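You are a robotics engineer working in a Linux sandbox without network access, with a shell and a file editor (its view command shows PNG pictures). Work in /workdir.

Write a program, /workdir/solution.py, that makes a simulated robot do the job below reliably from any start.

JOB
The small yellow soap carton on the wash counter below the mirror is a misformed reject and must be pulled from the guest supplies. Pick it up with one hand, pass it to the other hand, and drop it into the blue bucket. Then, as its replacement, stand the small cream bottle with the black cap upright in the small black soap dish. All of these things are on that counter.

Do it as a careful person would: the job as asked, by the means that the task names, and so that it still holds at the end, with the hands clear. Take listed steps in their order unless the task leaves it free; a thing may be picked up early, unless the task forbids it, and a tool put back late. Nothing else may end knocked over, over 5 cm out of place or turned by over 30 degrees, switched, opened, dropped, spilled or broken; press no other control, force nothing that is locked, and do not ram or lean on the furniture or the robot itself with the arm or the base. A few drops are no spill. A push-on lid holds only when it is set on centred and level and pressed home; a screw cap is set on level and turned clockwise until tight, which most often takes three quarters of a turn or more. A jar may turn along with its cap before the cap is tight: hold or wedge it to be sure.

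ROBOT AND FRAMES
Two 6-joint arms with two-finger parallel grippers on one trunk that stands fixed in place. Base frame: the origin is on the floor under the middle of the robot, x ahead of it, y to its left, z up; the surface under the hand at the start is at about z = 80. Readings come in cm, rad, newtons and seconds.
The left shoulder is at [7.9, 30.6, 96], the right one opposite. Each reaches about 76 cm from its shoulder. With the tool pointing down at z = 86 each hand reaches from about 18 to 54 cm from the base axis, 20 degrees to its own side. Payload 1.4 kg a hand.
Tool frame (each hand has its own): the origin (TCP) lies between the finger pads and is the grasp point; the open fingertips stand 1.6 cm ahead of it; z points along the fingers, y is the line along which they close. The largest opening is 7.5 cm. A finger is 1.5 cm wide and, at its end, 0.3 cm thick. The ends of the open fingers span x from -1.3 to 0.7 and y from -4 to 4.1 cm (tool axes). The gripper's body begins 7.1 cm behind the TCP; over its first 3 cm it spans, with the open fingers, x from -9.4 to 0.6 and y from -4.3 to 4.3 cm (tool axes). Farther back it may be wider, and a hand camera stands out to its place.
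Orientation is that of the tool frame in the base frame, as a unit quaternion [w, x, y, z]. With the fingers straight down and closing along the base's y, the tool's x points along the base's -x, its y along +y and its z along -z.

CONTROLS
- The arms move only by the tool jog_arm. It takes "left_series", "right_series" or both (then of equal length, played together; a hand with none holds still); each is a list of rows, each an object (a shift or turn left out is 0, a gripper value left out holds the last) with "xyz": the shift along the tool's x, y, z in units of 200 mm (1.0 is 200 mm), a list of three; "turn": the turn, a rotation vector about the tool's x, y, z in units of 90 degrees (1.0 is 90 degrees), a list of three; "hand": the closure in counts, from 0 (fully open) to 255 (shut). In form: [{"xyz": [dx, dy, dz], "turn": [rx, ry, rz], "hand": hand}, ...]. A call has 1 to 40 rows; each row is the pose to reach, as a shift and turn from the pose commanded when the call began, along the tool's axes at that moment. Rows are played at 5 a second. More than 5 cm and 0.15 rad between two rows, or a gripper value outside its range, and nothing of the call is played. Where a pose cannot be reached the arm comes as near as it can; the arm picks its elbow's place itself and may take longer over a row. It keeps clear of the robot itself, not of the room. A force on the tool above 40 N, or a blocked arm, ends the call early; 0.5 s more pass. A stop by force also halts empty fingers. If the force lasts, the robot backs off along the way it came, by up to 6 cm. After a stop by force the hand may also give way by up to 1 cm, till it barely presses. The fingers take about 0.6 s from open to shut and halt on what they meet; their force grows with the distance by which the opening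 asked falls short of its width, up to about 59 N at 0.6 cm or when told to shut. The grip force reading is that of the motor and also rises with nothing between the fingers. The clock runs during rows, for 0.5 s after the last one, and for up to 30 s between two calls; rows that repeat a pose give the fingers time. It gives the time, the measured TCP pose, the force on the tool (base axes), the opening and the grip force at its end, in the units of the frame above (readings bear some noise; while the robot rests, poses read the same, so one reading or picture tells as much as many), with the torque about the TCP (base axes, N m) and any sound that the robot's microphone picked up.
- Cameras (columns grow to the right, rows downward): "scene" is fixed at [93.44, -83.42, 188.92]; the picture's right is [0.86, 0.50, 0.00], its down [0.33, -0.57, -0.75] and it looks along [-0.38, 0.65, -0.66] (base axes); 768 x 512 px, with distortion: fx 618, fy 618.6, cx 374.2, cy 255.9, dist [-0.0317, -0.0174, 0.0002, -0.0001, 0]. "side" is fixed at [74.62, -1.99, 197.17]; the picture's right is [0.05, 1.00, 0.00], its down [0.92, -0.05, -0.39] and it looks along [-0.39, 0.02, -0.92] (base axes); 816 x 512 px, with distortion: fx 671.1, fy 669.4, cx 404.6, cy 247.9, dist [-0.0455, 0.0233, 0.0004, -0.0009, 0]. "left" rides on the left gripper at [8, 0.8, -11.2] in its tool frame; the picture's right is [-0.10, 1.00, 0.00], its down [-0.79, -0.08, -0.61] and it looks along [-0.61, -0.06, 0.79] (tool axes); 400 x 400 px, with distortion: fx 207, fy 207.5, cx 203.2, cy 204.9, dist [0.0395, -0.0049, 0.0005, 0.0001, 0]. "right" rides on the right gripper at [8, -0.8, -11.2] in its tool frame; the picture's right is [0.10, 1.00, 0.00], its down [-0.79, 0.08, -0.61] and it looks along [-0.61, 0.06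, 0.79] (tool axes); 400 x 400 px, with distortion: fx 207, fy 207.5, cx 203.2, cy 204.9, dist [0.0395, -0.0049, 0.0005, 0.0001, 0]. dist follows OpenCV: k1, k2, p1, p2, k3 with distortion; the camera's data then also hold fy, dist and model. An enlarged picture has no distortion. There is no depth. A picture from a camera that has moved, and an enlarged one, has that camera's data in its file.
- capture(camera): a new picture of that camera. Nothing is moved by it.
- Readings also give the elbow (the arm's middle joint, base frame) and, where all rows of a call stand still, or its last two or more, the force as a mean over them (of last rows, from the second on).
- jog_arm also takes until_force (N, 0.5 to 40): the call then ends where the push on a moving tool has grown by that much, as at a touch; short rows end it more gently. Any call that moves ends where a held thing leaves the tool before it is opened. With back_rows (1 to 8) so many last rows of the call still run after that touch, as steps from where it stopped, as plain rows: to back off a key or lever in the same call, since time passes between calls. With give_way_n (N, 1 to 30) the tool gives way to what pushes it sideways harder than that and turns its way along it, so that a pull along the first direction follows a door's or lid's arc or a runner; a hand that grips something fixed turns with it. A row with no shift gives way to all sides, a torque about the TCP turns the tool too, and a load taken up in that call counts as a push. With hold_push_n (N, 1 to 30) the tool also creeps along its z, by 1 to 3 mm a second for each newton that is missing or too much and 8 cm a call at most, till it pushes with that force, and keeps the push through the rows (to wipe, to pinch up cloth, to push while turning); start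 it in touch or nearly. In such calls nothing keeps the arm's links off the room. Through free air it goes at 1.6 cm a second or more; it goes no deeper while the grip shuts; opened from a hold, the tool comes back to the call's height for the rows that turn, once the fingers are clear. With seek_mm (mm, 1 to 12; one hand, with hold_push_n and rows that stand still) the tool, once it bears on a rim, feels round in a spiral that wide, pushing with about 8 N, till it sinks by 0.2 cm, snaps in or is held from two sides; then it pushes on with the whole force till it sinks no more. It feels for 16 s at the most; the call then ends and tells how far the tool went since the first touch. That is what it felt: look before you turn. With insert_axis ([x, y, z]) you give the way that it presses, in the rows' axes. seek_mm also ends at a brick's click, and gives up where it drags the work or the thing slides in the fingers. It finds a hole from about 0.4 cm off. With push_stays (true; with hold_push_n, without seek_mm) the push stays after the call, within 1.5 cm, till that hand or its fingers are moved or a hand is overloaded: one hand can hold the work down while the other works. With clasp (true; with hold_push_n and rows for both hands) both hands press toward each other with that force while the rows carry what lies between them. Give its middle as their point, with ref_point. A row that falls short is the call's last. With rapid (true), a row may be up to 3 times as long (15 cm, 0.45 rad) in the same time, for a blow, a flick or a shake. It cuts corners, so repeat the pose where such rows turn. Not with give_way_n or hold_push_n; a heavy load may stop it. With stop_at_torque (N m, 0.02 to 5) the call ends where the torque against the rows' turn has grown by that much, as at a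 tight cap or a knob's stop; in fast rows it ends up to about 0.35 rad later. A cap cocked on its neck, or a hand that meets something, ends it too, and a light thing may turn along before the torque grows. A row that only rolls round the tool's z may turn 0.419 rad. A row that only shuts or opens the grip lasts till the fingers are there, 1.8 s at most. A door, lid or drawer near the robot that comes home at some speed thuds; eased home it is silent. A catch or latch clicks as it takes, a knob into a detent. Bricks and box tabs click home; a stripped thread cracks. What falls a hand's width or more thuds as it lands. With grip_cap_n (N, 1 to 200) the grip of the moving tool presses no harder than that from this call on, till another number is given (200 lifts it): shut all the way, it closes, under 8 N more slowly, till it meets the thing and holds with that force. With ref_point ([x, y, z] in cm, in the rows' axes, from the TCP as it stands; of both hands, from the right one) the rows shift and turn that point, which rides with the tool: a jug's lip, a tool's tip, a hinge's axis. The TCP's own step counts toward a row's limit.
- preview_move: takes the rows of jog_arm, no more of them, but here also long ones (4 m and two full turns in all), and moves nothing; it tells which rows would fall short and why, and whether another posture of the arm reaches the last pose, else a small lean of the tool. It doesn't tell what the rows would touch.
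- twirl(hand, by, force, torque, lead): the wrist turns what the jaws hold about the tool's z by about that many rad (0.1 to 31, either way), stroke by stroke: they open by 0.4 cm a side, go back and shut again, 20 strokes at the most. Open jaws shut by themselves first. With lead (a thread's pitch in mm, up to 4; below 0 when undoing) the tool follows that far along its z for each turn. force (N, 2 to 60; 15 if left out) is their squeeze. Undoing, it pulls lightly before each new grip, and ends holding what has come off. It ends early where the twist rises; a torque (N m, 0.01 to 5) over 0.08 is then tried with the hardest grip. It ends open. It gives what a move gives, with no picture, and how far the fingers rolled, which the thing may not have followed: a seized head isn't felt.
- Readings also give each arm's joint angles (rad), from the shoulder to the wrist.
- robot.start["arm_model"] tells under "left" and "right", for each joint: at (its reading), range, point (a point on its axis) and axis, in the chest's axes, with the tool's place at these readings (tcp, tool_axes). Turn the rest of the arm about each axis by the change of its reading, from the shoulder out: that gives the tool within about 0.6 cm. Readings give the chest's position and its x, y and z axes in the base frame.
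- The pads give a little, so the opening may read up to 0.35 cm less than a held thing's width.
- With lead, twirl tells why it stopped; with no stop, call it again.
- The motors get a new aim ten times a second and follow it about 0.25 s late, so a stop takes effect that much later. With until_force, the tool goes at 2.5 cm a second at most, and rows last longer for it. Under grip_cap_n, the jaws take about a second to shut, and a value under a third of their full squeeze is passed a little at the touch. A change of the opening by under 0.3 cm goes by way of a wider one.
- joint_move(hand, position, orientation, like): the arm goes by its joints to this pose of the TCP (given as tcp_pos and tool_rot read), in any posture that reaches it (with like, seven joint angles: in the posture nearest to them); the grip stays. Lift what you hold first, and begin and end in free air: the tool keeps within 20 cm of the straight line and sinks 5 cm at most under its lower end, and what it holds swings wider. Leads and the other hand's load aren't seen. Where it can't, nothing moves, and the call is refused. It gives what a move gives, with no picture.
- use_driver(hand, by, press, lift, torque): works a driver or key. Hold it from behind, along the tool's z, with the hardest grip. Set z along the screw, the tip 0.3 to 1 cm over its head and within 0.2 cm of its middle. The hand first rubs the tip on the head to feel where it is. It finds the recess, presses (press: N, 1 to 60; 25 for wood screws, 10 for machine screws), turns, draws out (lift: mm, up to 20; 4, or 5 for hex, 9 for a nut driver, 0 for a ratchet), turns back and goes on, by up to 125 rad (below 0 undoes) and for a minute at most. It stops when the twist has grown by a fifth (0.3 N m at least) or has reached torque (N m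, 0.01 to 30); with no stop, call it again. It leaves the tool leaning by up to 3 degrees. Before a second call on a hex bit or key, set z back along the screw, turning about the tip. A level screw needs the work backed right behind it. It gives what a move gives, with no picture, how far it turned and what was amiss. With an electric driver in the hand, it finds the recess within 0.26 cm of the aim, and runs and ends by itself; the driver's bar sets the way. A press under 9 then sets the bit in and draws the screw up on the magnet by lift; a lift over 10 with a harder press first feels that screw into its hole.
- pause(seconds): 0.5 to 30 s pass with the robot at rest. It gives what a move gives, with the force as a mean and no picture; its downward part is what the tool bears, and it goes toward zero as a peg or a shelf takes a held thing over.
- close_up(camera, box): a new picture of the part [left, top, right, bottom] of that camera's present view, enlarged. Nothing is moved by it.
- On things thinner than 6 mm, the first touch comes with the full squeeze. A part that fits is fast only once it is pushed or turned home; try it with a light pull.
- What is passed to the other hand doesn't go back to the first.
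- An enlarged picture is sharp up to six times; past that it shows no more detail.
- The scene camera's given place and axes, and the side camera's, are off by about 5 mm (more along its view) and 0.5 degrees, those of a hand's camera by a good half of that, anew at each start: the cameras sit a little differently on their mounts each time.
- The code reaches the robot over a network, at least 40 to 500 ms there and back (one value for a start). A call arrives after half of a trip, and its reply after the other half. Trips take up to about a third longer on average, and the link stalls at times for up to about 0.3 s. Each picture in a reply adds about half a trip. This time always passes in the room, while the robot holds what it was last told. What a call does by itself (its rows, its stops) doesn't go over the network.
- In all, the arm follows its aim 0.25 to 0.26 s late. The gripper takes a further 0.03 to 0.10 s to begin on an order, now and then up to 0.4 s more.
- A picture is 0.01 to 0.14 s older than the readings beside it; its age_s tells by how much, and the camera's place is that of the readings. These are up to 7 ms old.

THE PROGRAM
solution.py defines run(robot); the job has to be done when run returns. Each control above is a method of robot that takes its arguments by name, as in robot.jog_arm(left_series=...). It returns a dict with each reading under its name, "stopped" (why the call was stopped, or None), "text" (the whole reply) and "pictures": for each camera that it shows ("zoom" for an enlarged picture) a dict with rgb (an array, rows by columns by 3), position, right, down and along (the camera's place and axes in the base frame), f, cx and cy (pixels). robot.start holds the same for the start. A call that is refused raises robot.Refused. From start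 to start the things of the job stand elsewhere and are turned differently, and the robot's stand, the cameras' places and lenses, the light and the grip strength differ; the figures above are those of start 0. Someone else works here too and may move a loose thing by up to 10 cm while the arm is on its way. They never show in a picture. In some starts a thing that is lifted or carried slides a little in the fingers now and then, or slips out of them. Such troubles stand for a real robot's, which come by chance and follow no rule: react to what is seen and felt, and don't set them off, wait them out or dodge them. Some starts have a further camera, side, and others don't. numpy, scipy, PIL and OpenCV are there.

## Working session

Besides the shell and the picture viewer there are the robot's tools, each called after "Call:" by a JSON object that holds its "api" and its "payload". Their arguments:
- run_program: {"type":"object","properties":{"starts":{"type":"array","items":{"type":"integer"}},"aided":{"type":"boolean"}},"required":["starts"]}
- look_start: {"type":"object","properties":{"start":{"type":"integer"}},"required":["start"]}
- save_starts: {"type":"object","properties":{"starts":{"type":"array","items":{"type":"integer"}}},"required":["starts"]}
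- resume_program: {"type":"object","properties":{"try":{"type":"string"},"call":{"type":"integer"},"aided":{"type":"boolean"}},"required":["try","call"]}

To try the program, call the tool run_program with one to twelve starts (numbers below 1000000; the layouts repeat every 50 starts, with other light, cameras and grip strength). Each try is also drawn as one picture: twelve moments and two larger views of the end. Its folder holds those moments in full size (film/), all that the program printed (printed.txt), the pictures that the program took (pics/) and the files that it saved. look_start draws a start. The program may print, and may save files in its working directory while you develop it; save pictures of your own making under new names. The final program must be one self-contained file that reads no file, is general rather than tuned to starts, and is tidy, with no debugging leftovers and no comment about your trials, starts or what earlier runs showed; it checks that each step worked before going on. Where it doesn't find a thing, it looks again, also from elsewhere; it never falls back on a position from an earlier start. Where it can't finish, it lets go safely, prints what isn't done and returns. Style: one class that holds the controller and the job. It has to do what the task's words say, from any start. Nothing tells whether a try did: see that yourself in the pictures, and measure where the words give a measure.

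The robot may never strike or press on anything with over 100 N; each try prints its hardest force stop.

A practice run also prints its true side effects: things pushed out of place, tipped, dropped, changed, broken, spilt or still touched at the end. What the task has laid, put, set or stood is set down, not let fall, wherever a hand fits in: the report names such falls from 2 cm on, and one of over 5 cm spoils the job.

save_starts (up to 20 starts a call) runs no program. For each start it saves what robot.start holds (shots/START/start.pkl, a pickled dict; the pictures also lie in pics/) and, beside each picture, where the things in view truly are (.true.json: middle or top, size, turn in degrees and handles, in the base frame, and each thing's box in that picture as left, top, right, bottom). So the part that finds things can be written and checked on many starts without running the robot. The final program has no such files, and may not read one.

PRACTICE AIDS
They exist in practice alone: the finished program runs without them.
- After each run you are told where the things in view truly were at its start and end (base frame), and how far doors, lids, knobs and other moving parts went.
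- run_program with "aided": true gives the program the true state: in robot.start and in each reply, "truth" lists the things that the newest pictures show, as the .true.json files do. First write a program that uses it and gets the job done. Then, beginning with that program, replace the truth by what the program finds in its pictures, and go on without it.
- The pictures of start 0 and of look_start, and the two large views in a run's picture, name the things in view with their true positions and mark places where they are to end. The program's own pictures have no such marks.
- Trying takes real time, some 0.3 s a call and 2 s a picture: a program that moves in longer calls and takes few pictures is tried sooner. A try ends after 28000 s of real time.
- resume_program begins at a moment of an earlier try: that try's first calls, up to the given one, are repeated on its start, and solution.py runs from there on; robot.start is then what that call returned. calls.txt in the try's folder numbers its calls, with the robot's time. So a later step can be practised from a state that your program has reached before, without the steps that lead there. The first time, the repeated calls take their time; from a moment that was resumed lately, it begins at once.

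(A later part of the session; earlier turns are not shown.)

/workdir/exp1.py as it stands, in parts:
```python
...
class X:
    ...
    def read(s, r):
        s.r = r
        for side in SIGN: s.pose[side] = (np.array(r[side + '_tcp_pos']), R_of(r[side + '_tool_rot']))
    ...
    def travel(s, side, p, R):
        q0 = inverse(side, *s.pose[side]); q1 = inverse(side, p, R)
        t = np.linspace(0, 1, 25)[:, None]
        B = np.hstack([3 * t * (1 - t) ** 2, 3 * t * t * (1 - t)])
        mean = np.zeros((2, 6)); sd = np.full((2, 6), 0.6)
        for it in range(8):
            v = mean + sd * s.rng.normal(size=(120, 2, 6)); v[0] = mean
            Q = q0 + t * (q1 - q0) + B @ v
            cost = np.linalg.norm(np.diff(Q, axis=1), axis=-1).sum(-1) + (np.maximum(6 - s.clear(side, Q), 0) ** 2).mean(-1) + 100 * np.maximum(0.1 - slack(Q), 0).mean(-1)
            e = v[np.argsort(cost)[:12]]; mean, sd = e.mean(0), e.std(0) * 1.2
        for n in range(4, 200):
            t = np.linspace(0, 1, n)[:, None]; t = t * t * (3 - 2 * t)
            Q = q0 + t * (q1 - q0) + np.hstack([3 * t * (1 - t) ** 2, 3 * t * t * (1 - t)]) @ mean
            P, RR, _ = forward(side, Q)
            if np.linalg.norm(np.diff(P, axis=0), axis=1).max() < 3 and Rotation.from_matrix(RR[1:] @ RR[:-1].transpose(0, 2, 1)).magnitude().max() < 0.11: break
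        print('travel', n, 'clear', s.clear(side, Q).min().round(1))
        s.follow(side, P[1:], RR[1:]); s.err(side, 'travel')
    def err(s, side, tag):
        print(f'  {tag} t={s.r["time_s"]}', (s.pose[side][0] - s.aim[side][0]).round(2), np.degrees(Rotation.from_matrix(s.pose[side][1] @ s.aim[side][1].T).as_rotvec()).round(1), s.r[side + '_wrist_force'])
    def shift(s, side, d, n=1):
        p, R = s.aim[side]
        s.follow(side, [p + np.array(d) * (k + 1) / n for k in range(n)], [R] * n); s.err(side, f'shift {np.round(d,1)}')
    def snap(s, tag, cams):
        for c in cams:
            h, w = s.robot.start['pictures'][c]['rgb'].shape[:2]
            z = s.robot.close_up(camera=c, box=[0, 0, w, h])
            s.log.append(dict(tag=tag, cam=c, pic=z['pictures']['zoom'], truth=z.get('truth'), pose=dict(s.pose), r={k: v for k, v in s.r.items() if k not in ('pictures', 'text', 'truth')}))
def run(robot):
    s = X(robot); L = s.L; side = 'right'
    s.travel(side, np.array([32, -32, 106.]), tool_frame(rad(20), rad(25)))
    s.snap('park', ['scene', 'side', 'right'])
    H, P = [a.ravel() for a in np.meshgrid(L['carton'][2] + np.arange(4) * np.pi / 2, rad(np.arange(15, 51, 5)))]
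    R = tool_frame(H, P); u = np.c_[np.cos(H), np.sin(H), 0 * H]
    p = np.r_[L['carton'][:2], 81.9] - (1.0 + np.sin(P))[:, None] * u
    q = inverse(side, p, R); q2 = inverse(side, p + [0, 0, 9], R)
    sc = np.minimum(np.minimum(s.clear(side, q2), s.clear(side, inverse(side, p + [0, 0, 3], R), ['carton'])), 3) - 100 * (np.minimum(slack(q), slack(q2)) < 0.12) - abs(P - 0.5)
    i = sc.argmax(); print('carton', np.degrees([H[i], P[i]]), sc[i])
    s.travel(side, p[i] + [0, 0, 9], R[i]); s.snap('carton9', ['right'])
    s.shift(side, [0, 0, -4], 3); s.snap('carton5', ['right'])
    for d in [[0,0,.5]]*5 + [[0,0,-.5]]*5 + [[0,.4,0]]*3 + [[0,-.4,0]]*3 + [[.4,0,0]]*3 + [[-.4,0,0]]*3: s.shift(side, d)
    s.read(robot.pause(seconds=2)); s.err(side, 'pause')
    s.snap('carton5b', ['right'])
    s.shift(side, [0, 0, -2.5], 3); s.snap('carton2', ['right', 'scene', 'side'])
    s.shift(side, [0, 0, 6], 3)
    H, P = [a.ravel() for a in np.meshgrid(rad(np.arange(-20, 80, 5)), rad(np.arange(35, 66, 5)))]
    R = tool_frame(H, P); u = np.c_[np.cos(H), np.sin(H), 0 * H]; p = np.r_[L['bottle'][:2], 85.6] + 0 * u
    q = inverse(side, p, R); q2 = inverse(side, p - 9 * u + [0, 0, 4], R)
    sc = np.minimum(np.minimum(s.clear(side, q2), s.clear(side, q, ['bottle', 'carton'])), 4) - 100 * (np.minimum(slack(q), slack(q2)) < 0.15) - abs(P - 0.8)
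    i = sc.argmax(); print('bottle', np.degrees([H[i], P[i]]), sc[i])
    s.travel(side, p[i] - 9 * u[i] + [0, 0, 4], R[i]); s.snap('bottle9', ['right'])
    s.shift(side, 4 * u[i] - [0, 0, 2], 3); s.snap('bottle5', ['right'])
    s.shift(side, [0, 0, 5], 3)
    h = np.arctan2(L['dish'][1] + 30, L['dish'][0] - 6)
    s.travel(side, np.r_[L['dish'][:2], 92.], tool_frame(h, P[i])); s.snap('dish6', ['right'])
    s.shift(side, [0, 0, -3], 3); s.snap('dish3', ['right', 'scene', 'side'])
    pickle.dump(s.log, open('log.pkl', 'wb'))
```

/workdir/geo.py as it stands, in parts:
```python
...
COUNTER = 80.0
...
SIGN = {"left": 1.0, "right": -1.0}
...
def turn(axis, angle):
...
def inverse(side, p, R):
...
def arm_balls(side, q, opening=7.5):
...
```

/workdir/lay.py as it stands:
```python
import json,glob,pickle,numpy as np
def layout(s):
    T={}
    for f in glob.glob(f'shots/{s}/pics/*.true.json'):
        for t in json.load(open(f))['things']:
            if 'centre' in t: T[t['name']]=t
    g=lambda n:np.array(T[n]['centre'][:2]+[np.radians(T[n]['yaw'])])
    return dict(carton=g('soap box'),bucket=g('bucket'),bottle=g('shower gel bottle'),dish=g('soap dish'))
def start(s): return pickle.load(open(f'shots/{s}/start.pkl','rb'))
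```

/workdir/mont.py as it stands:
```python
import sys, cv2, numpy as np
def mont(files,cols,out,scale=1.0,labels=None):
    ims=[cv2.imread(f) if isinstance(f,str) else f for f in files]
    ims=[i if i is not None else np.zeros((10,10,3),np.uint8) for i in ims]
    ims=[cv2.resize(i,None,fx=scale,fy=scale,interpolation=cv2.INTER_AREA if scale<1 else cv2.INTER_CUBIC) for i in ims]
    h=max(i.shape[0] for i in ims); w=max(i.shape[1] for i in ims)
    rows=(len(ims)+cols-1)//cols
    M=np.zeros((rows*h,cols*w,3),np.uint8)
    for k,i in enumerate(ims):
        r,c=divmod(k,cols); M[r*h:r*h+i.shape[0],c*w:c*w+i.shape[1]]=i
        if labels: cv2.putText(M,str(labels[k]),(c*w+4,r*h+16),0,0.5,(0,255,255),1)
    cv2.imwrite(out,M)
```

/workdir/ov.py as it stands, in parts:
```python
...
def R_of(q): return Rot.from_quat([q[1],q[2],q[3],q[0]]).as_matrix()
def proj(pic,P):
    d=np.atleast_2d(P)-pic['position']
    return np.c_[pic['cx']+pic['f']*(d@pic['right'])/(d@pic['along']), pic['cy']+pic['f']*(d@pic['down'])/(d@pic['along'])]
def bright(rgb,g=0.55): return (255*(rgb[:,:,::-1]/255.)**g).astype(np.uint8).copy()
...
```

View /workdir/v/m1.png

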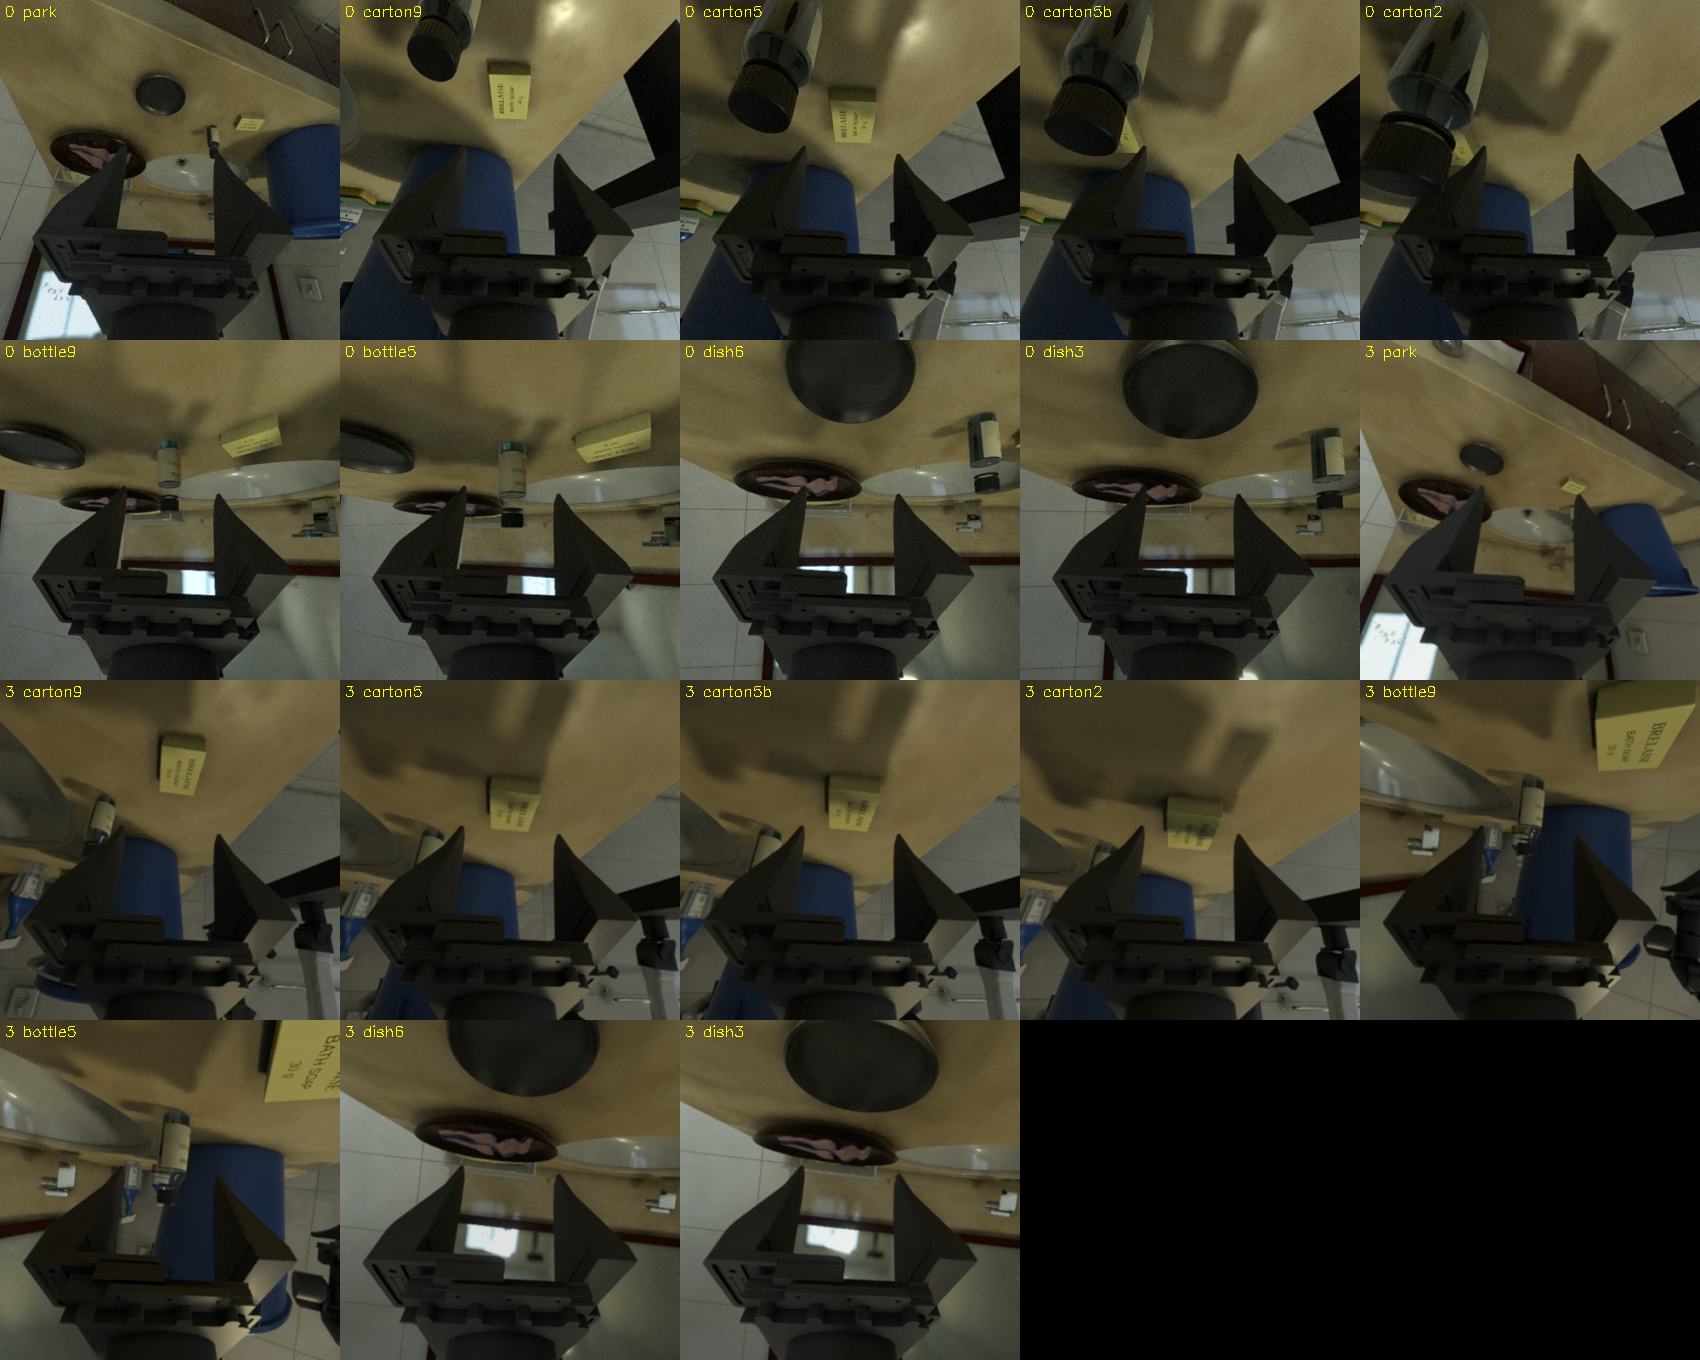

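```bash
cd /workdir
python3 -c "
from ov import *
ims=[]
for s,tags in ((0,['carton5','bottle5']),(3,['carton2','bottle5'])):
    log=pickle.load(open(f'runs/004_start{s}/log.pkl','rb'))
    for l in log:
        if l['cam']=='right' and l['tag'] in tags:
            rgb=l['pic']['rgb'][:270,60:340]
            L=np.log(cv2.GaussianBlur(rgb.astype(np.float32),(0,0),1)+6)
            warm=L[...,0]-L[...,2]; gr=L[...,1]-L[...,0]
            f=lambda a,lo,hi:cv2.applyColorMap(np.clip((a-lo)/(hi-lo)*255,0,255).astype(np.uint8),cv2.COLORMAP_TURBO)
            ims+=[bright(rgb,0.6),f(warm,-0.2,1.0),f(gr,-0.3,0.1),f(gr+0.3*warm,-0.1,0.3)]
mont(ims,4,'v/m1.png',1.45)
"
```

```text
(no output)
```

View /workdir/v/m1.png

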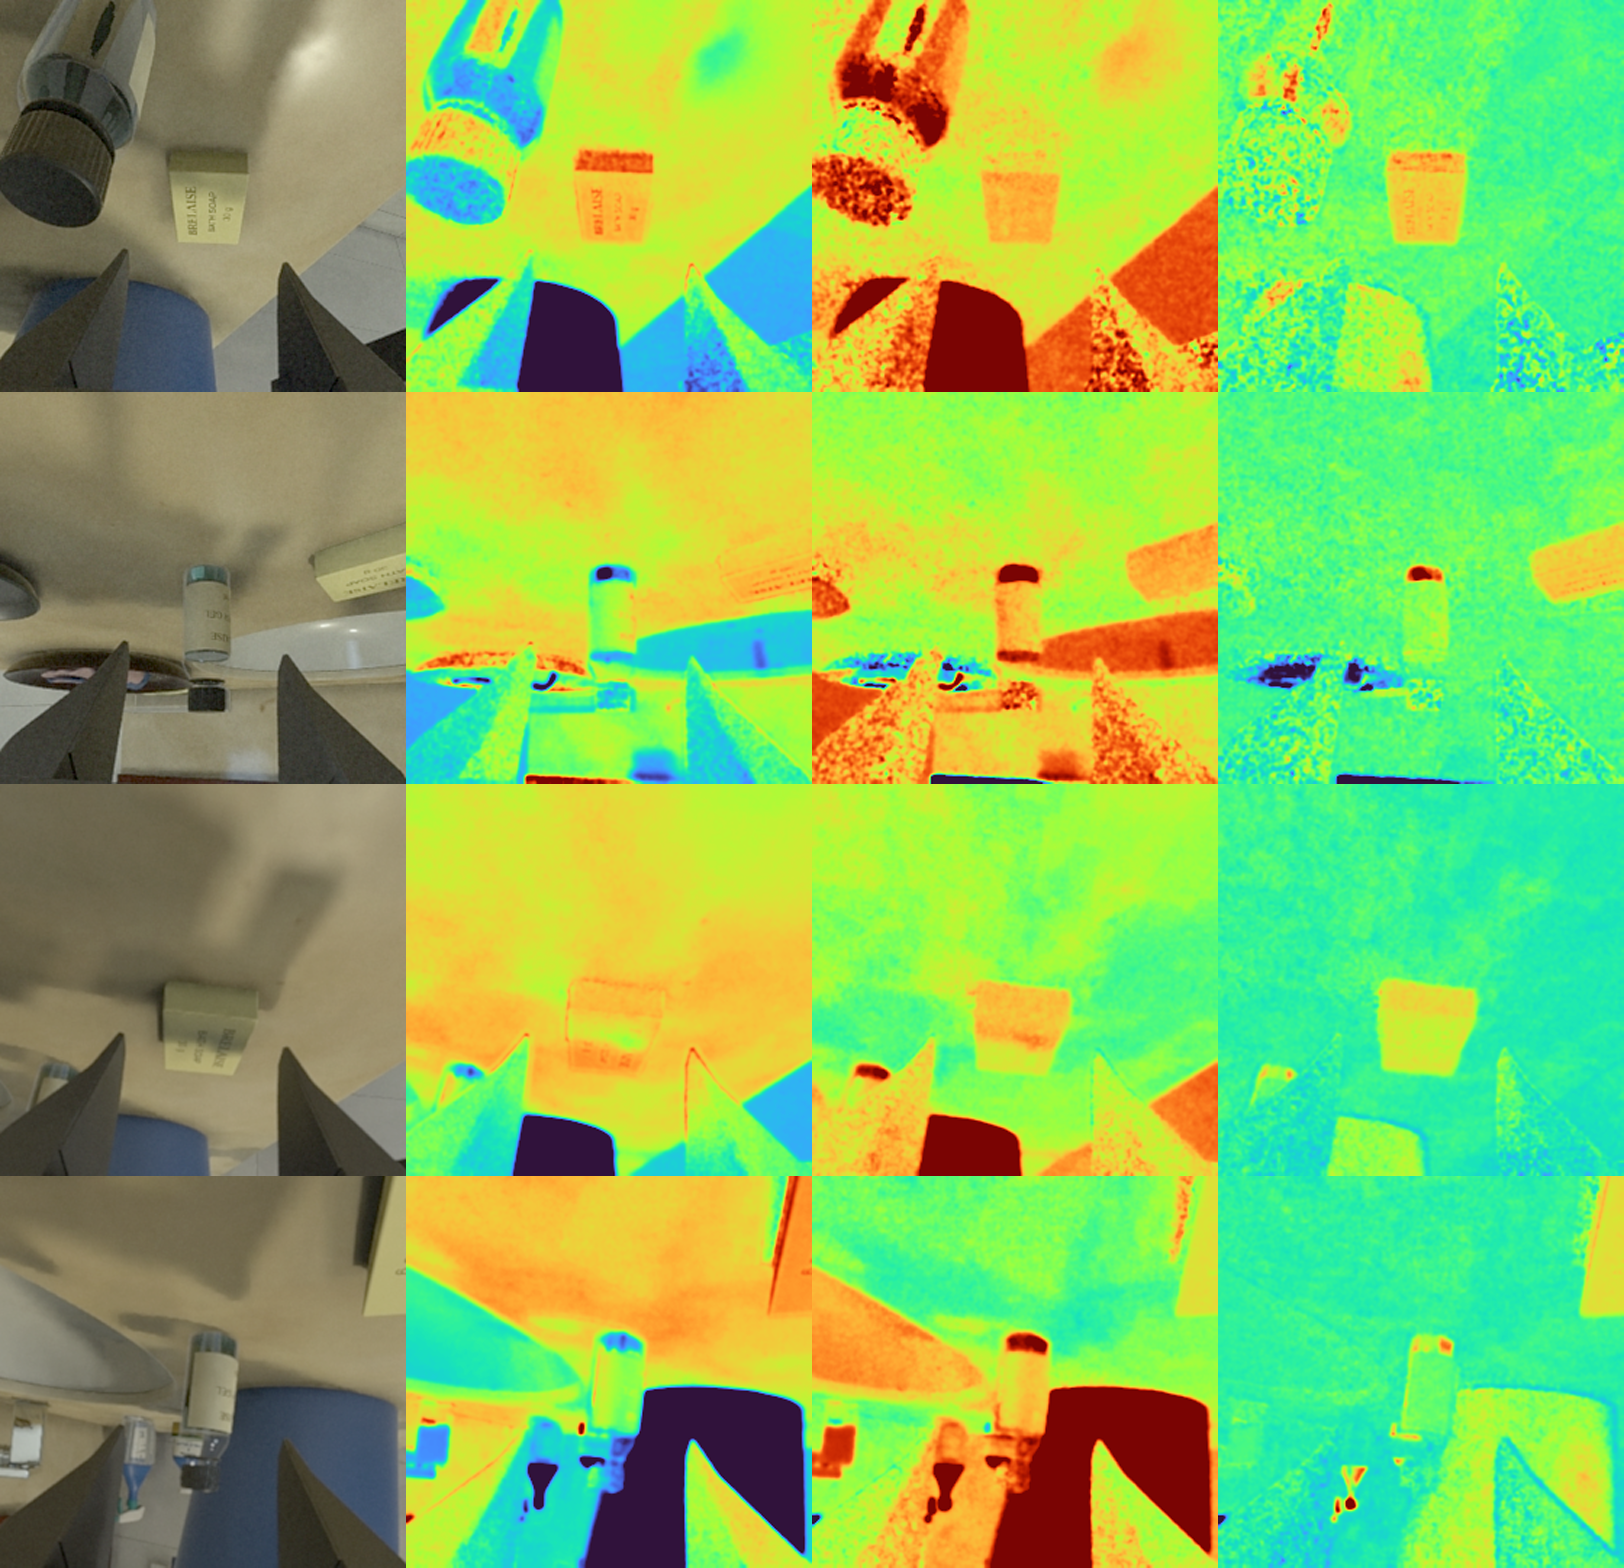

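```bash
cd /workdir
cat > vis.py <<'E'
import cv2
from geo import *

def drum_points(r0, r1, z0, z1, n=20):
    a = np.arange(n) * 2 * np.pi / n
    return np.concatenate([np.c_[r * np.cos(a), r * np.sin(a), np.full(n, z)] for r, z in ((r0, z0), (r1, z1))])
CARTON = np.array([6.0, 4.2, 1.7])
CORNERS = np.array([[x, y, z] for x in (-.5, .5) for y in (-.5, .5) for z in (-.5, .5)])
HEIGHT = dict(carton=0.85, bottle=4.5, dish=0.8, bucket=13.25)
# part: points, signed weights (lum, warm, green), unsigned weights, share
PARTS = {
 'carton': [(CORNERS * CARTON, (0, 0, 25.), (0, 0, 0), 1.0)],
 'dish': [(drum_points(4.3, 5.35, -0.8, 0.7, 32), (-3., -5., 0), (0, 0, 0), 1.0)],
 'bucket': [(drum_points(9.3, 13.4, -13.25, 13.1, 32), (0, -4., 0), (0, 0, 0), 1.0)],
 'bottle': [(drum_points(1.2, 1.2, 3.3, 4.8), (-3., -1., 0), (0, 0, 0), 0.5), (drum_points(1.53, 1.53, -4.5, 1.9), (0, 0, 0), (3, 6, 10), 0.5)],
}
def project(view, P):
    d = P - view['position']
    depth = np.maximum(d @ view['along'], 0.5)
    return np.stack([view['cx'] + view['f'] * (d @ view['right']) / depth, view['cy'] + view['f'] * (d @ view['down']) / depth], -1), depth

def prepare(pic, balls=()):
    view = dict(pic)
    r, g, b = np.moveaxis(np.log(cv2.GaussianBlur(pic['rgb'].astype(np.float32), (0, 0), 0.8) + 10), -1, 0)
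    warm = r - b
    green = g - r + 0.3 * np.maximum(warm, -0.1) - 0.3 * np.maximum(-warm, 0)
    seen = np.ones(warm.shape, np.float32)
    for c, rad in balls:
        uv, depth = project(view, c)
        for (u, v), d, r_ in zip(uv, depth, rad):
            if d > r_: cv2.circle(seen, (int(u), int(v)), int(view['f'] * r_ / d), 0, -1)
    view['planes'] = np.dstack([(r + g + b) / 3, warm, green, seen])
    return view

def outline(uv, n, k):
    a = np.arange(k) * 2 * np.pi / k
    hull = np.take_along_axis(uv, (uv @ np.array([np.cos(a), np.sin(a)], uv.dtype)).argmax(1)[..., None], 1)
    edge = np.roll(hull, -1, 1) - hull
    length = np.linalg.norm(edge, axis=-1) + 1e-6
    end = length.cumsum(1)
    at = end[:, -1:] * (np.arange(n) + 0.5) / n
    i = (end[:, None, :] < at[..., None]).sum(-1)
    rows = np.arange(len(uv))[:, None]
    along = edge[rows, i] / length[rows, i, None]
    return hull[rows, i] + along * (at - end[rows, i] + length[rows, i])[..., None], along[..., ::-1] * [1, -1]

def sample(view, uv):
    return cv2.remap(view['planes'], uv.astype(np.float32), None, cv2.INTER_LINEAR)

def match(view, name, P, R, band, fine=False):
    total = 0; seen = 0
    for points, signed, unsigned, share in PARTS[name]:
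        uv, depth = project(view, P[:, None] + points @ np.swapaxes(R, -1, -2))
        at, normal = outline(uv.astype(np.float32), *((48, 64) if fine else (20, 16)))
        step = normal * np.maximum(band * view['f'] / depth.mean(1), 1.0)[:, None, None]
        inner, outer = sample(view, at - step), sample(view, at + step)
        w = (inner[..., 3] > 0.99) & (outer[..., 3] > 0.99)
        d = (inner - outer)[..., :3]
        c = d @ np.array(signed) + np.linalg.norm(d * unsigned, axis=-1)
        c = c * np.abs(c) / (1 + c * c)
        total = total + share * (c * w).sum(1) / (0.7 * w.sum(1) + 0.3 * w.shape[1])
        seen = seen + share * w.mean(1)
    return total, seen

BAND = dict(carton=0.55, bottle=0.5, dish=0.6, bucket=1.5)
def scan(view, name, lo, hi):
    step = BAND[name] * 1.2
    yaws = np.arange(8) * np.pi / 8 if name == 'carton' else [0.]
    x, y, a = [g.ravel() for g in np.meshgrid(np.arange(lo[0], hi[0], step), np.arange(lo[1], hi[1], step), yaws)]
    P = np.c_[x, y, np.full(len(x), COUNTER + HEIGHT[name])]
    s = np.concatenate([match(view, name, P[i:i + 8000], turn('z', a[i:i + 8000]), BAND[name])[0] for i in range(0, len(x), 8000)])
    out = []
    for _ in range(4):
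        i = s.argmax(); out.append((P[i], a[i], s[i])); s[np.hypot(x - x[i], y - y[i]) < 6 * BAND[name]] = -9
    return out
rng = np.random.default_rng(0)
def refine(view, name, p, a):
    mean = np.r_[p[:2], a]; b = BAND[name]; cov = np.diag([b, b, 0.2]) ** 2
    for it in range(7):
        X = rng.multivariate_normal(mean, cov, 100); X[0] = mean
        s, seen = match(view, name, np.c_[X[:, :2], np.full(len(X), p[2])], turn('z', X[:, 2]), b * max(0.75 ** it, 0.4), True)
        e = X[np.argsort(-s)[:15]]; cov = 0.5 * cov * 0.5 + 0.75 * np.cov(e.T); mean = e.mean(0)
    return mean, s[0], seen[0]
E
cat > tv.py <<'E'
from vis import *
from lay import *
from ov import R_of,bright
from mont import mont
import time,sys
np.set_printoptions(precision=2,suppress=True,linewidth=200)
def undist(p):
    K=np.array([[p['f'],0,p['cx']],[0,p['fy'],p['cy']],[0,0,1]]);K2=K.copy();K2[1,1]=p['f']
    q=dict(p);q['rgb']=cv2.undistort(p['rgb'],K,p['dist'],None,K2);return q
if __name__=='__main__':
  names=sys.argv[1:]
  for s in range(20):
    st=start(s);L=layout(s)
    balls=[arm_balls(sd,inverse(sd,np.array(st[sd+'_tcp_pos']),R_of(st[sd+'_tool_rot']))) for sd in SIGN]
    balls=[(c,r+1) for c,r in balls]
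    line=f'{s:2d}'
    for cam in ['scene','side']:
        v=prepare(undist(st['pictures'][cam]),balls)
        for n in names:
            t=time.time()
            c=[refine(v,n,p,a) for p,a,_ in scan(v,n,(34,-50),(78,38))]
            c.sort(key=lambda x:-x[1])
            e=c[0][0]-L[n]; e[2]=np.degrees((e[2]+np.pi/2)%np.pi-np.pi/2)*(n=='carton')
            o=[x for x in c if np.hypot(*(x[0]-L[n])[:2])>4]
            line+=f' |{n[:3]} {e[0]:5.1f}{e[1]:5.1f}{e[2]:3.0f} {c[0][1]:.2f}/{o[0][1] if o else 0:.2f}'+('!' if np.hypot(*e[:2])>3 else ' ')
    print(line,f'{time.time()-t:.1f}')
E
python3 tv.py carton bottle dish bucket
```

```text
 0 |car  -0.6  0.9 -3 0.42/0.29  |bot  -0.4  0.5 -0 0.53/0.28  |dis  -0.1  0.4  0 0.67/0.35  |buc  -0.0 -0.2  0 0.71/0.27  |car   0.3 -0.1 -0 0.58/0.33  |bot   0.5  0.3 -0 0.50/0.35  |dis   0.4  0.3  0 0.66/0.32  |buc   0.6 -1.1  0 0.77/0.12  0.1
 1 |car  -0.6  1.4 -4 0.44/0.28  |bot  -0.5  1.1 -0 0.44/0.32  |dis  -0.1  0.6 -0 0.63/0.30  |buc   0.2 -0.1  0 0.69/0.20  |car -13.7-26.2-29 0.56/0.56! |bot -28.2-20.3 -0 0.46/0.46! |dis   7.7 66.4 -0 0.36/0.36! |buc  -1.3 -0.1  0 0.73/0.21  0.1
 2 |car   0.6  1.8  1 0.41/0.33  |bot   0.6 -1.2 -0 0.39/0.37  |dis   0.7  0.6  0 0.73/0.44  |buc   0.6  0.2  0 0.67/0.36  |car   0.2 -0.4 -1 0.51/0.50  |bot  -0.2 -0.1 -0 0.54/0.39  |dis   0.1 -0.4 -0 0.83/0.30  |buc   0.3 -0.5  0 0.77/0.09  0.1
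 3 |car   1.0 -1.6 -1 0.54/0.40  |bot   1.0 -2.0 -0 0.46/0.42  |dis   1.2 -1.7  0 0.75/0.29  |buc   1.0 -2.3 -0 0.77/0.00  |car  -0.3  1.1  2 0.54/0.43  |bot  -0.7  1.1 -0 0.61/0.42  |dis  -0.5  1.2  0 0.78/0.37  |buc  -0.0  0.7 -0 0.80/0.11  0.1
 4 |car   0.5 -0.4 -1 0.55/0.41  |bot   1.7 -2.0 -0 0.49/0.41  |dis   0.8 -0.8  0 0.75/0.30  |buc   1.5 -2.1  0 0.75/0.31  |car  -0.1 -0.7 -0 0.52/0.34  |bot  -0.3 -0.8 -0 0.43/0.36  |dis  -0.1 -0.6  0 0.73/0.30  |buc   0.2 -0.7 -0 0.78/0.13  0.1
 5 |car   0.8 -0.8  2 0.53/0.19  |bot   0.9 -1.2  0 0.55/0.36  |dis   1.1 -0.9 -0 0.73/0.42  |buc   1.0 -2.1  0 0.68/0.24  |car -13.2-25.5 40 0.56/0.56! |bot   0.8 -0.5  0 0.49/0.45  |dis   0.6 -0.7 -0 0.84/0.36  |buc   0.6 -0.7  0 0.58/0.18  0.1
 6 |car  -0.7  0.6 -0 0.44/0.38  |bot  -0.9  0.3 -0 0.46/0.33  |dis  -0.7  0.5 -0 0.70/0.28  |buc  -0.6  0.3 -0 0.67/0.21  |car  -5.0 35.2-16 0.40/0.40! |bot  -0.7  0.9 -0 0.51/0.38  |dis  -0.3  0.7 -0 0.71/0.34  |buc  -1.0  0.0  0 0.74/0.20  0.1
 7 |car  -0.3 -0.6 -1 0.55/0.31  |bot  -0.5 -0.3  0 0.59/0.32  |dis  -0.3 -0.5 -0 0.66/0.32  |buc   0.6 -0.5  0 0.70/0.25  |car   1.5 -0.2  1 0.45/0.36  |bot   0.7 -0.0  0 0.49/0.42  |dis   1.2 -0.1 -0 0.60/0.34  |buc   0.5 -1.0  0 0.74/0.23  0.1
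 8 |car   0.8  0.8 -3 0.53/0.26  |bot   1.0  0.3  0 0.58/0.35  |dis   1.3  0.2  0 0.59/0.41  |buc   1.1  0.3  0 0.70/0.00  |car   0.8  0.1 -1 0.50/0.33  |bot   0.8  0.1  0 0.45/0.35  |dis   0.7  0.2  0 0.77/0.37  |buc  -0.4 -0.5  0 0.80/0.10  0.1
 9 |car  -0.3  0.7 -1 0.54/0.24  |bot  -0.3  0.4 -0 0.53/0.38  |dis   0.0  0.3 -0 0.75/0.31  |buc  -0.3  0.0 -0 0.78/0.00  |car   0.1  0.8 -1 0.59/0.29  |bot  -0.0  0.8 -0 0.66/0.40  |dis   0.2  0.8 -0 0.80/0.40  |buc  -0.2 -0.3  0 0.83/0.10  0.1
10 |car  -0.6 -0.5  1 0.48/0.37  |bot   0.5 -2.4 -0 0.43/0.40  |dis   0.1 -0.7  0 0.71/0.45  |buc  -0.3 -1.5  0 0.68/0.25  |car   0.5 -0.2 -2 0.38/0.38  |bot -20.0 17.9 -0 0.40/0.40! |dis   0.5 -0.1  0 0.76/0.40  |buc   0.6  0.5  0 0.70/0.21  0.1
11 |car  -0.6  0.1  1 0.39/0.33  |bot   0.0 -0.9 -0 0.38/0.34  |dis  -0.2 -0.1 -0 0.76/0.35  |buc   0.0 -1.5  0 0.63/0.21  |car  -0.4 -0.9  1 0.51/0.37  |bot  -0.4 -0.9  0 0.50/0.39  |dis  -0.4 -1.0 -0 0.84/0.35  |buc  -1.4 -1.5  0 0.78/0.15  0.1
12 |car   2.1 62.4-30 0.38/0.38! |bot -19.0 37.9  0 0.41/0.41! |dis  -0.1  0.7 -0 0.71/0.34  |buc  -0.7 -0.4  0 0.68/0.18  |car  -0.2 -0.3  0 0.47/0.31  |bot   0.1 -0.2  0 0.56/0.34  |dis   0.1 -0.2 -0 0.54/0.41  |buc   0.9 -0.6 -0 0.78/0.11  0.1
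13 |car  -1.1  0.0  1 0.60/0.34  |bot  -0.7  0.0  0 0.46/0.31  |dis  -0.5  0.2 -0 0.62/0.39  |buc   0.5 -0.6 -0 0.72/0.21  |car  -0.0 -0.4 -0 0.54/0.31  |bot   0.0 -0.3  0 0.49/0.39  |dis   0.0 -0.4 -0 0.58/0.32  |buc  -1.3 -0.2 -0 0.72/0.17  0.1
14 |car   0.2  0.3 -2 0.54/0.29  |bot  -0.0  1.0  0 0.51/0.32  |dis   0.3  0.7  0 0.77/0.34  |buc   0.3  0.6 -0 0.69/0.23  |car  -0.3  0.1  1 0.66/0.34  |bot   0.1  0.5  0 0.43/0.41  |dis   0.0  0.2  0 0.81/0.33  |buc   0.6  0.3 -0 0.78/0.13  0.1
15 |car   0.2  1.3  0 0.60/0.32  |bot   1.1 -0.2  0 0.40/0.34  |dis   0.6  1.1 -0 0.76/0.34  |buc   0.8 -0.3  0 0.67/0.19  |car   0.3  0.3  1 0.38/0.30  |bot  -0.6 -0.1  0 0.40/0.30  |dis   0.2  0.1 -0 0.79/0.33  |buc  -0.7 -0.5  0 0.69/0.27  0.1
16 |car  -0.2  1.1 -0 0.45/0.24  |bot   0.8  0.2  0 0.48/0.35  |dis   0.5  1.1  0 0.68/0.22  |buc   0.5  0.5  0 0.76/0.25  |car   0.6 -0.3 -0 0.41/0.28  |bot  -0.0 -0.2  0 0.52/0.37  |dis   0.3 -0.3  0 0.74/0.35  |buc   0.1 -1.1 -0 0.82/0.16  0.1
17 |car  -0.3 -0.2  1 0.46/0.34  |bot -26.0 44.2 -0 0.40/0.40! |dis   0.0 -0.3  0 0.75/0.28  |buc   0.3 -1.0  0 0.69/0.28  |car -19.2-29.5 40 0.44/0.44! |bot -27.4-12.0 -0 0.54/0.54! |dis   0.5 -0.0  0 0.74/0.33  |buc  -0.3 -0.5  0 0.75/0.17  0.1
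18 |car  -0.5  0.4 -2 0.49/0.19  |bot  -0.5  0.2 -0 0.45/0.31  |dis   0.1 -0.1 -0 0.69/0.38  |buc  -0.1 -0.2  0 0.62/0.19  |car   0.8 -0.0 -0 0.49/0.32  |bot   0.8 -0.2 -0 0.56/0.52  |dis   0.8 -0.2 -0 0.79/0.41  |buc  -0.5  0.1 -0 0.71/0.17  0.1
19 |car   0.9  0.2 -0 0.60/0.35  |bot   1.0  0.3  0 0.48/0.36  |dis   1.6  0.7  0 0.76/0.35  |buc   1.6 -0.2 -0 0.72/0.11  |car  -0.1  0.7 -2 0.34/0.25  |bot  -0.7  0.6  0 0.48/0.38  |dis  -0.3  0.7 -0 0.68/0.39  |buc  -0.9 -0.0 -0 0.73/0.22  0.1
```

```bash
cd /workdir; cat > tv2.py <<'E'
from tv import *
def draw(v,n,P,R,size=56,scale=2.5):
    im=cv2.resize(bright(v['rgb'],0.7),None,fx=scale,fy=scale,interpolation=cv2.INTER_CUBIC)
    for part in PARTS[n]:
        uv,_=project(v,P[None,None]+part[0]@R.T)
        at,_=outline(uv.astype(np.float32),24,64)
        for u in (at[0]+0.5)*scale-0.5: cv2.circle(im,(int(round(u[0])),int(round(u[1]))),1,(0,0,255),-1)
    c=((project(v,P)[0]+0.5)*scale).astype(int);h=int(size*scale/2)
    im=cv2.copyMakeBorder(im,2*h,2*h,2*h,2*h,0)
    c=np.clip(c,-h,None)
    return im[c[1]+h:c[1]+3*h,c[0]+h:c[0]+3*h]
if __name__=='__main__':
  res={'carton':[],'bottle':[]}
  for s in range(20):
    st=start(s);L=layout(s)
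    balls=[arm_balls(sd,inverse(sd,np.array(st[sd+'_tcp_pos']),R_of(st[sd+'_tool_rot']))) for sd in SIGN]
    balls=[(c,r+1) for c,r in balls]
    for cam in ['scene','side']:
        v=prepare(undist(st['pictures'][cam]),balls)
        for n in res:
            for p,a,_ in scan(v,n,(34,-50),(78,38)):
                m,sc,seen=refine(v,n,p,a)
                if np.hypot(*(m-L[n])[:2])>4: res[n].append((sc,f'{s}{cam[:2]} {sc:.2f}',draw(v,n,np.r_[m[:2],p[2]],turn('z',m[2]))))
  ims=[];lab=[]
  for n in res:
    r=sorted(res[n],key=lambda x:-x[0])[:22]; ims+=[x[2] for x in r];lab+=[x[1] for x in r]
  mont(ims,11,'v/m1.png',1,lab)
E
python3 tv2.py
```

```text
(no output)
```

View /workdir/v/m1.png

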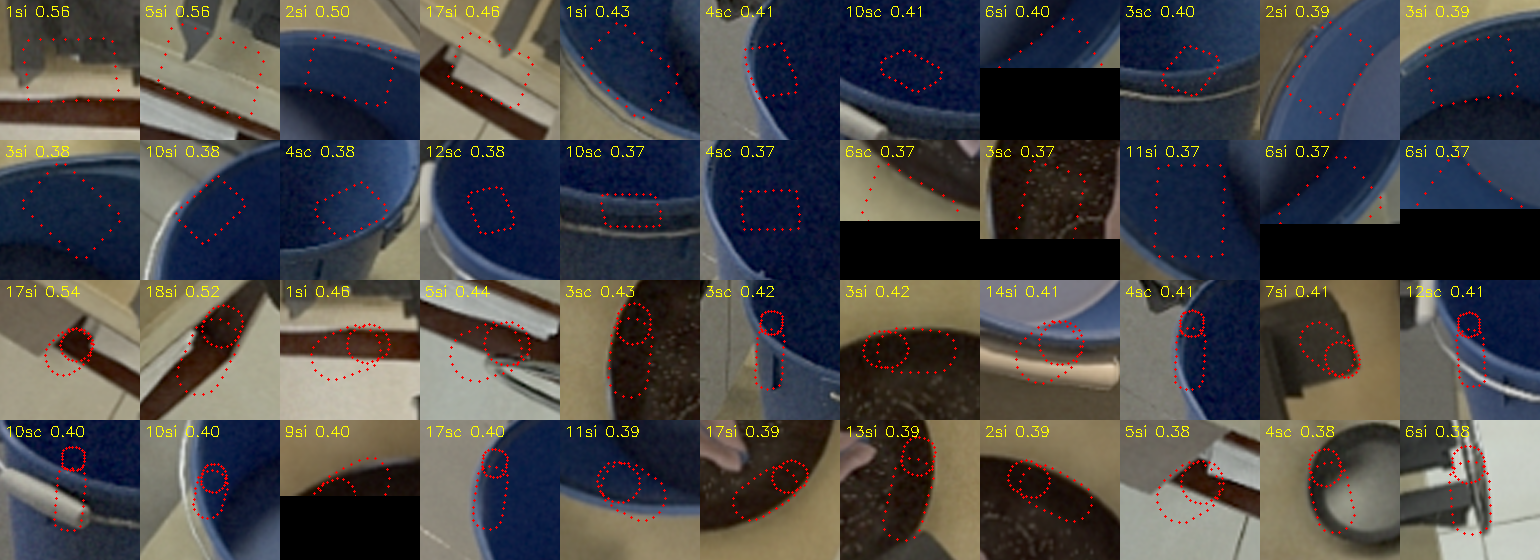

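```bash
cd /workdir; cat > tv3.py <<'E'
from tv import *
S={}
refs=[]
for s in range(20):
    st=start(s);L=layout(s)
    balls=[arm_balls(sd,inverse(sd,np.array(st[sd+'_tcp_pos']),R_of(st[sd+'_tool_rot']))) for sd in SIGN]
    balls=[(c,r+1) for c,r in balls]
    for cam in ['scene','side']:
        v=prepare(undist(st['pictures'][cam]),balls)
        x,y=np.meshgrid(np.arange(46,62,1.),np.arange(-45,5,1.))
        c=sample(v,project(v,np.stack([x,y,0*x+80],-1))[0]).reshape(-1,4);c=c[c[:,3]>.99,:3]
        ref=np.median(c,0);refs.append(np.r_[ref,np.median(v['planes'][...,2])-ref[2]])
        S.setdefault('counter',[]).append(c-ref)
        for n,pts in dict(carton=rng.uniform(-1,1,(60,3))*[2.4,1.6,0]+[0,0,.85],cap=rng.uniform(-1,1,(60,3))*[.6,.6,.5]+[0,0,4.],body=rng.uniform(-1,1,(60,3))*[.8,.8,2.5]+[0,0,-1.5],dish=drum_points(4.8,4.2,.6,.4,30),bucket=rng.uniform(-1,1,(60,3))*[6,6,12]).items():
            m={'cap':'bottle','body':'bottle'}.get(n,n)
            cs=[refine(v,m,p,a) for p,a,_ in scan(v,m,L[m][:2]-2.5,L[m][:2]+2.5)[:1]]
            mean,sc,seen=cs[0]
            if sc<0.4 or seen<.9: continue
            c=sample(v,project(v,np.r_[mean[:2],80+HEIGHT[m]]+pts@turn('z',mean[2]).T)[0][None])[0]
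            S.setdefault(n,[]).append(c[:,:3]-ref)
refs=np.array(refs);print('ref',np.percentile(refs,[0,50,100],axis=0).T)
for n,l in S.items():
    a=np.concatenate(l);print(n,len(l),*[f'{k} {np.percentile(a[:,i],[3,15,50,85,97])}' for i,k in enumerate(['lum','warm','green'])])
    m=np.array([np.median(x,0) for x in l]);print('    medians',m.min(0),m.max(0))
E
python3 tv3.py
```

```text
ref [[ 4.19  4.59  4.9 ]
 [ 0.32  0.47  0.63]
 [-0.02  0.03  0.06]
 [-0.01 -0.01 -0.  ]]
counter 40 lum [-0.94 -0.33  0.    0.12  0.27] warm [-0.44 -0.08  0.    0.04  0.09] green [-0.02 -0.01  0.    0.01  0.08]
    medians [-0. -0. -0.] [0. 0. 0.]
carton 31 lum [0.05 0.14 0.26 0.36 0.56] warm [0.02 0.08 0.11 0.16 0.21] green [0.05 0.07 0.09 0.09 0.1 ]
    medians [ 0.1  -0.02  0.04] [0.67 0.17 0.09]
cap 33 lum [-1.39 -1.12 -0.99 -0.69 -0.49] warm [-0.31 -0.28 -0.24 -0.15 -0.02] green [-0.03 -0.01 -0.    0.01  0.03]
    medians [-1.38 -0.3  -0.02] [-0.48 -0.09  0.04]
body 33 lum [-1.27 -1.05 -0.73 -0.24  0.29] warm [-0.56 -0.28 -0.19 -0.02  0.08] green [-0.02 -0.01  0.01  0.03  0.06]
    medians [-1.12 -0.37 -0.  ] [0.09 0.13 0.04]
bucket 23 lum [-1.77 -1.26 -0.56 -0.34 -0.04] warm [-1.59 -1.41 -1.13 -0.88 -0.56] green [-0.1  -0.04  0.02  0.06  0.1 ]
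    medians [-1.52 -1.52 -0.06] [ 0.01 -0.62  0.06]
dish 23 lum [-1.4  -1.22 -0.92 -0.48 -0.09] warm [-0.44 -0.35 -0.28 -0.22 -0.17] green [-0.04 -0.02 -0.01  0.    0.02]
    medians [-1.06 -0.34 -0.02] [-0.7  -0.23 -0.  ]
```

```bash
cd /workdir; python3 - <<'E'
import re
s=open('exp1.py').read()
s=s.replace("    for d in [[0,0,.5]]*5 + [[0,0,-.5]]*5 + [[0,.4,0]]*3 + [[0,-.4,0]]*3 + [[.4,0,0]]*3 + [[-.4,0,0]]*3: s.shift(side, d)\n    s.read(robot.pause(seconds=2)); s.err(side, 'pause')\n    s.snap('carton5b', ['right'])\n","")
s=s.replace("print(f'  {tag} t=","if 0: print(f'  {tag} t=").replace("print('travel'","if 0: print('travel'")
s=s.replace("s.snap('carton2', ['right', 'scene', 'side'])","s.snap('carton2', ['right'])")
s=s.replace("s.snap('bottle5', ['right'])","s.snap('bottle5', ['right']); s.shift(side, 4 * u[i] - [0, 0, 1], 3); s.snap('bottle1', ['right']); s.log.append(dict(tag='zoom',cam='zoom',pic=robot.close_up(camera='right',box=[100,40,300,240])['pictures']['zoom'])); s.shift(side, -4 * u[i] + [0, 0, 1], 3)")
s=s.replace("s.snap('dish3', ['right', 'scene', 'side'])","s.snap('dish3', ['right', 'scene'])")
s=s.replace("        for c in cams:\n","        for c in cams:\n            if c not in s.robot.start['pictures']: continue\n")
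open('exp2.py','w').write(s)
E
cat geo.py exp2.py > solution.py
```

```text
(no output)
```

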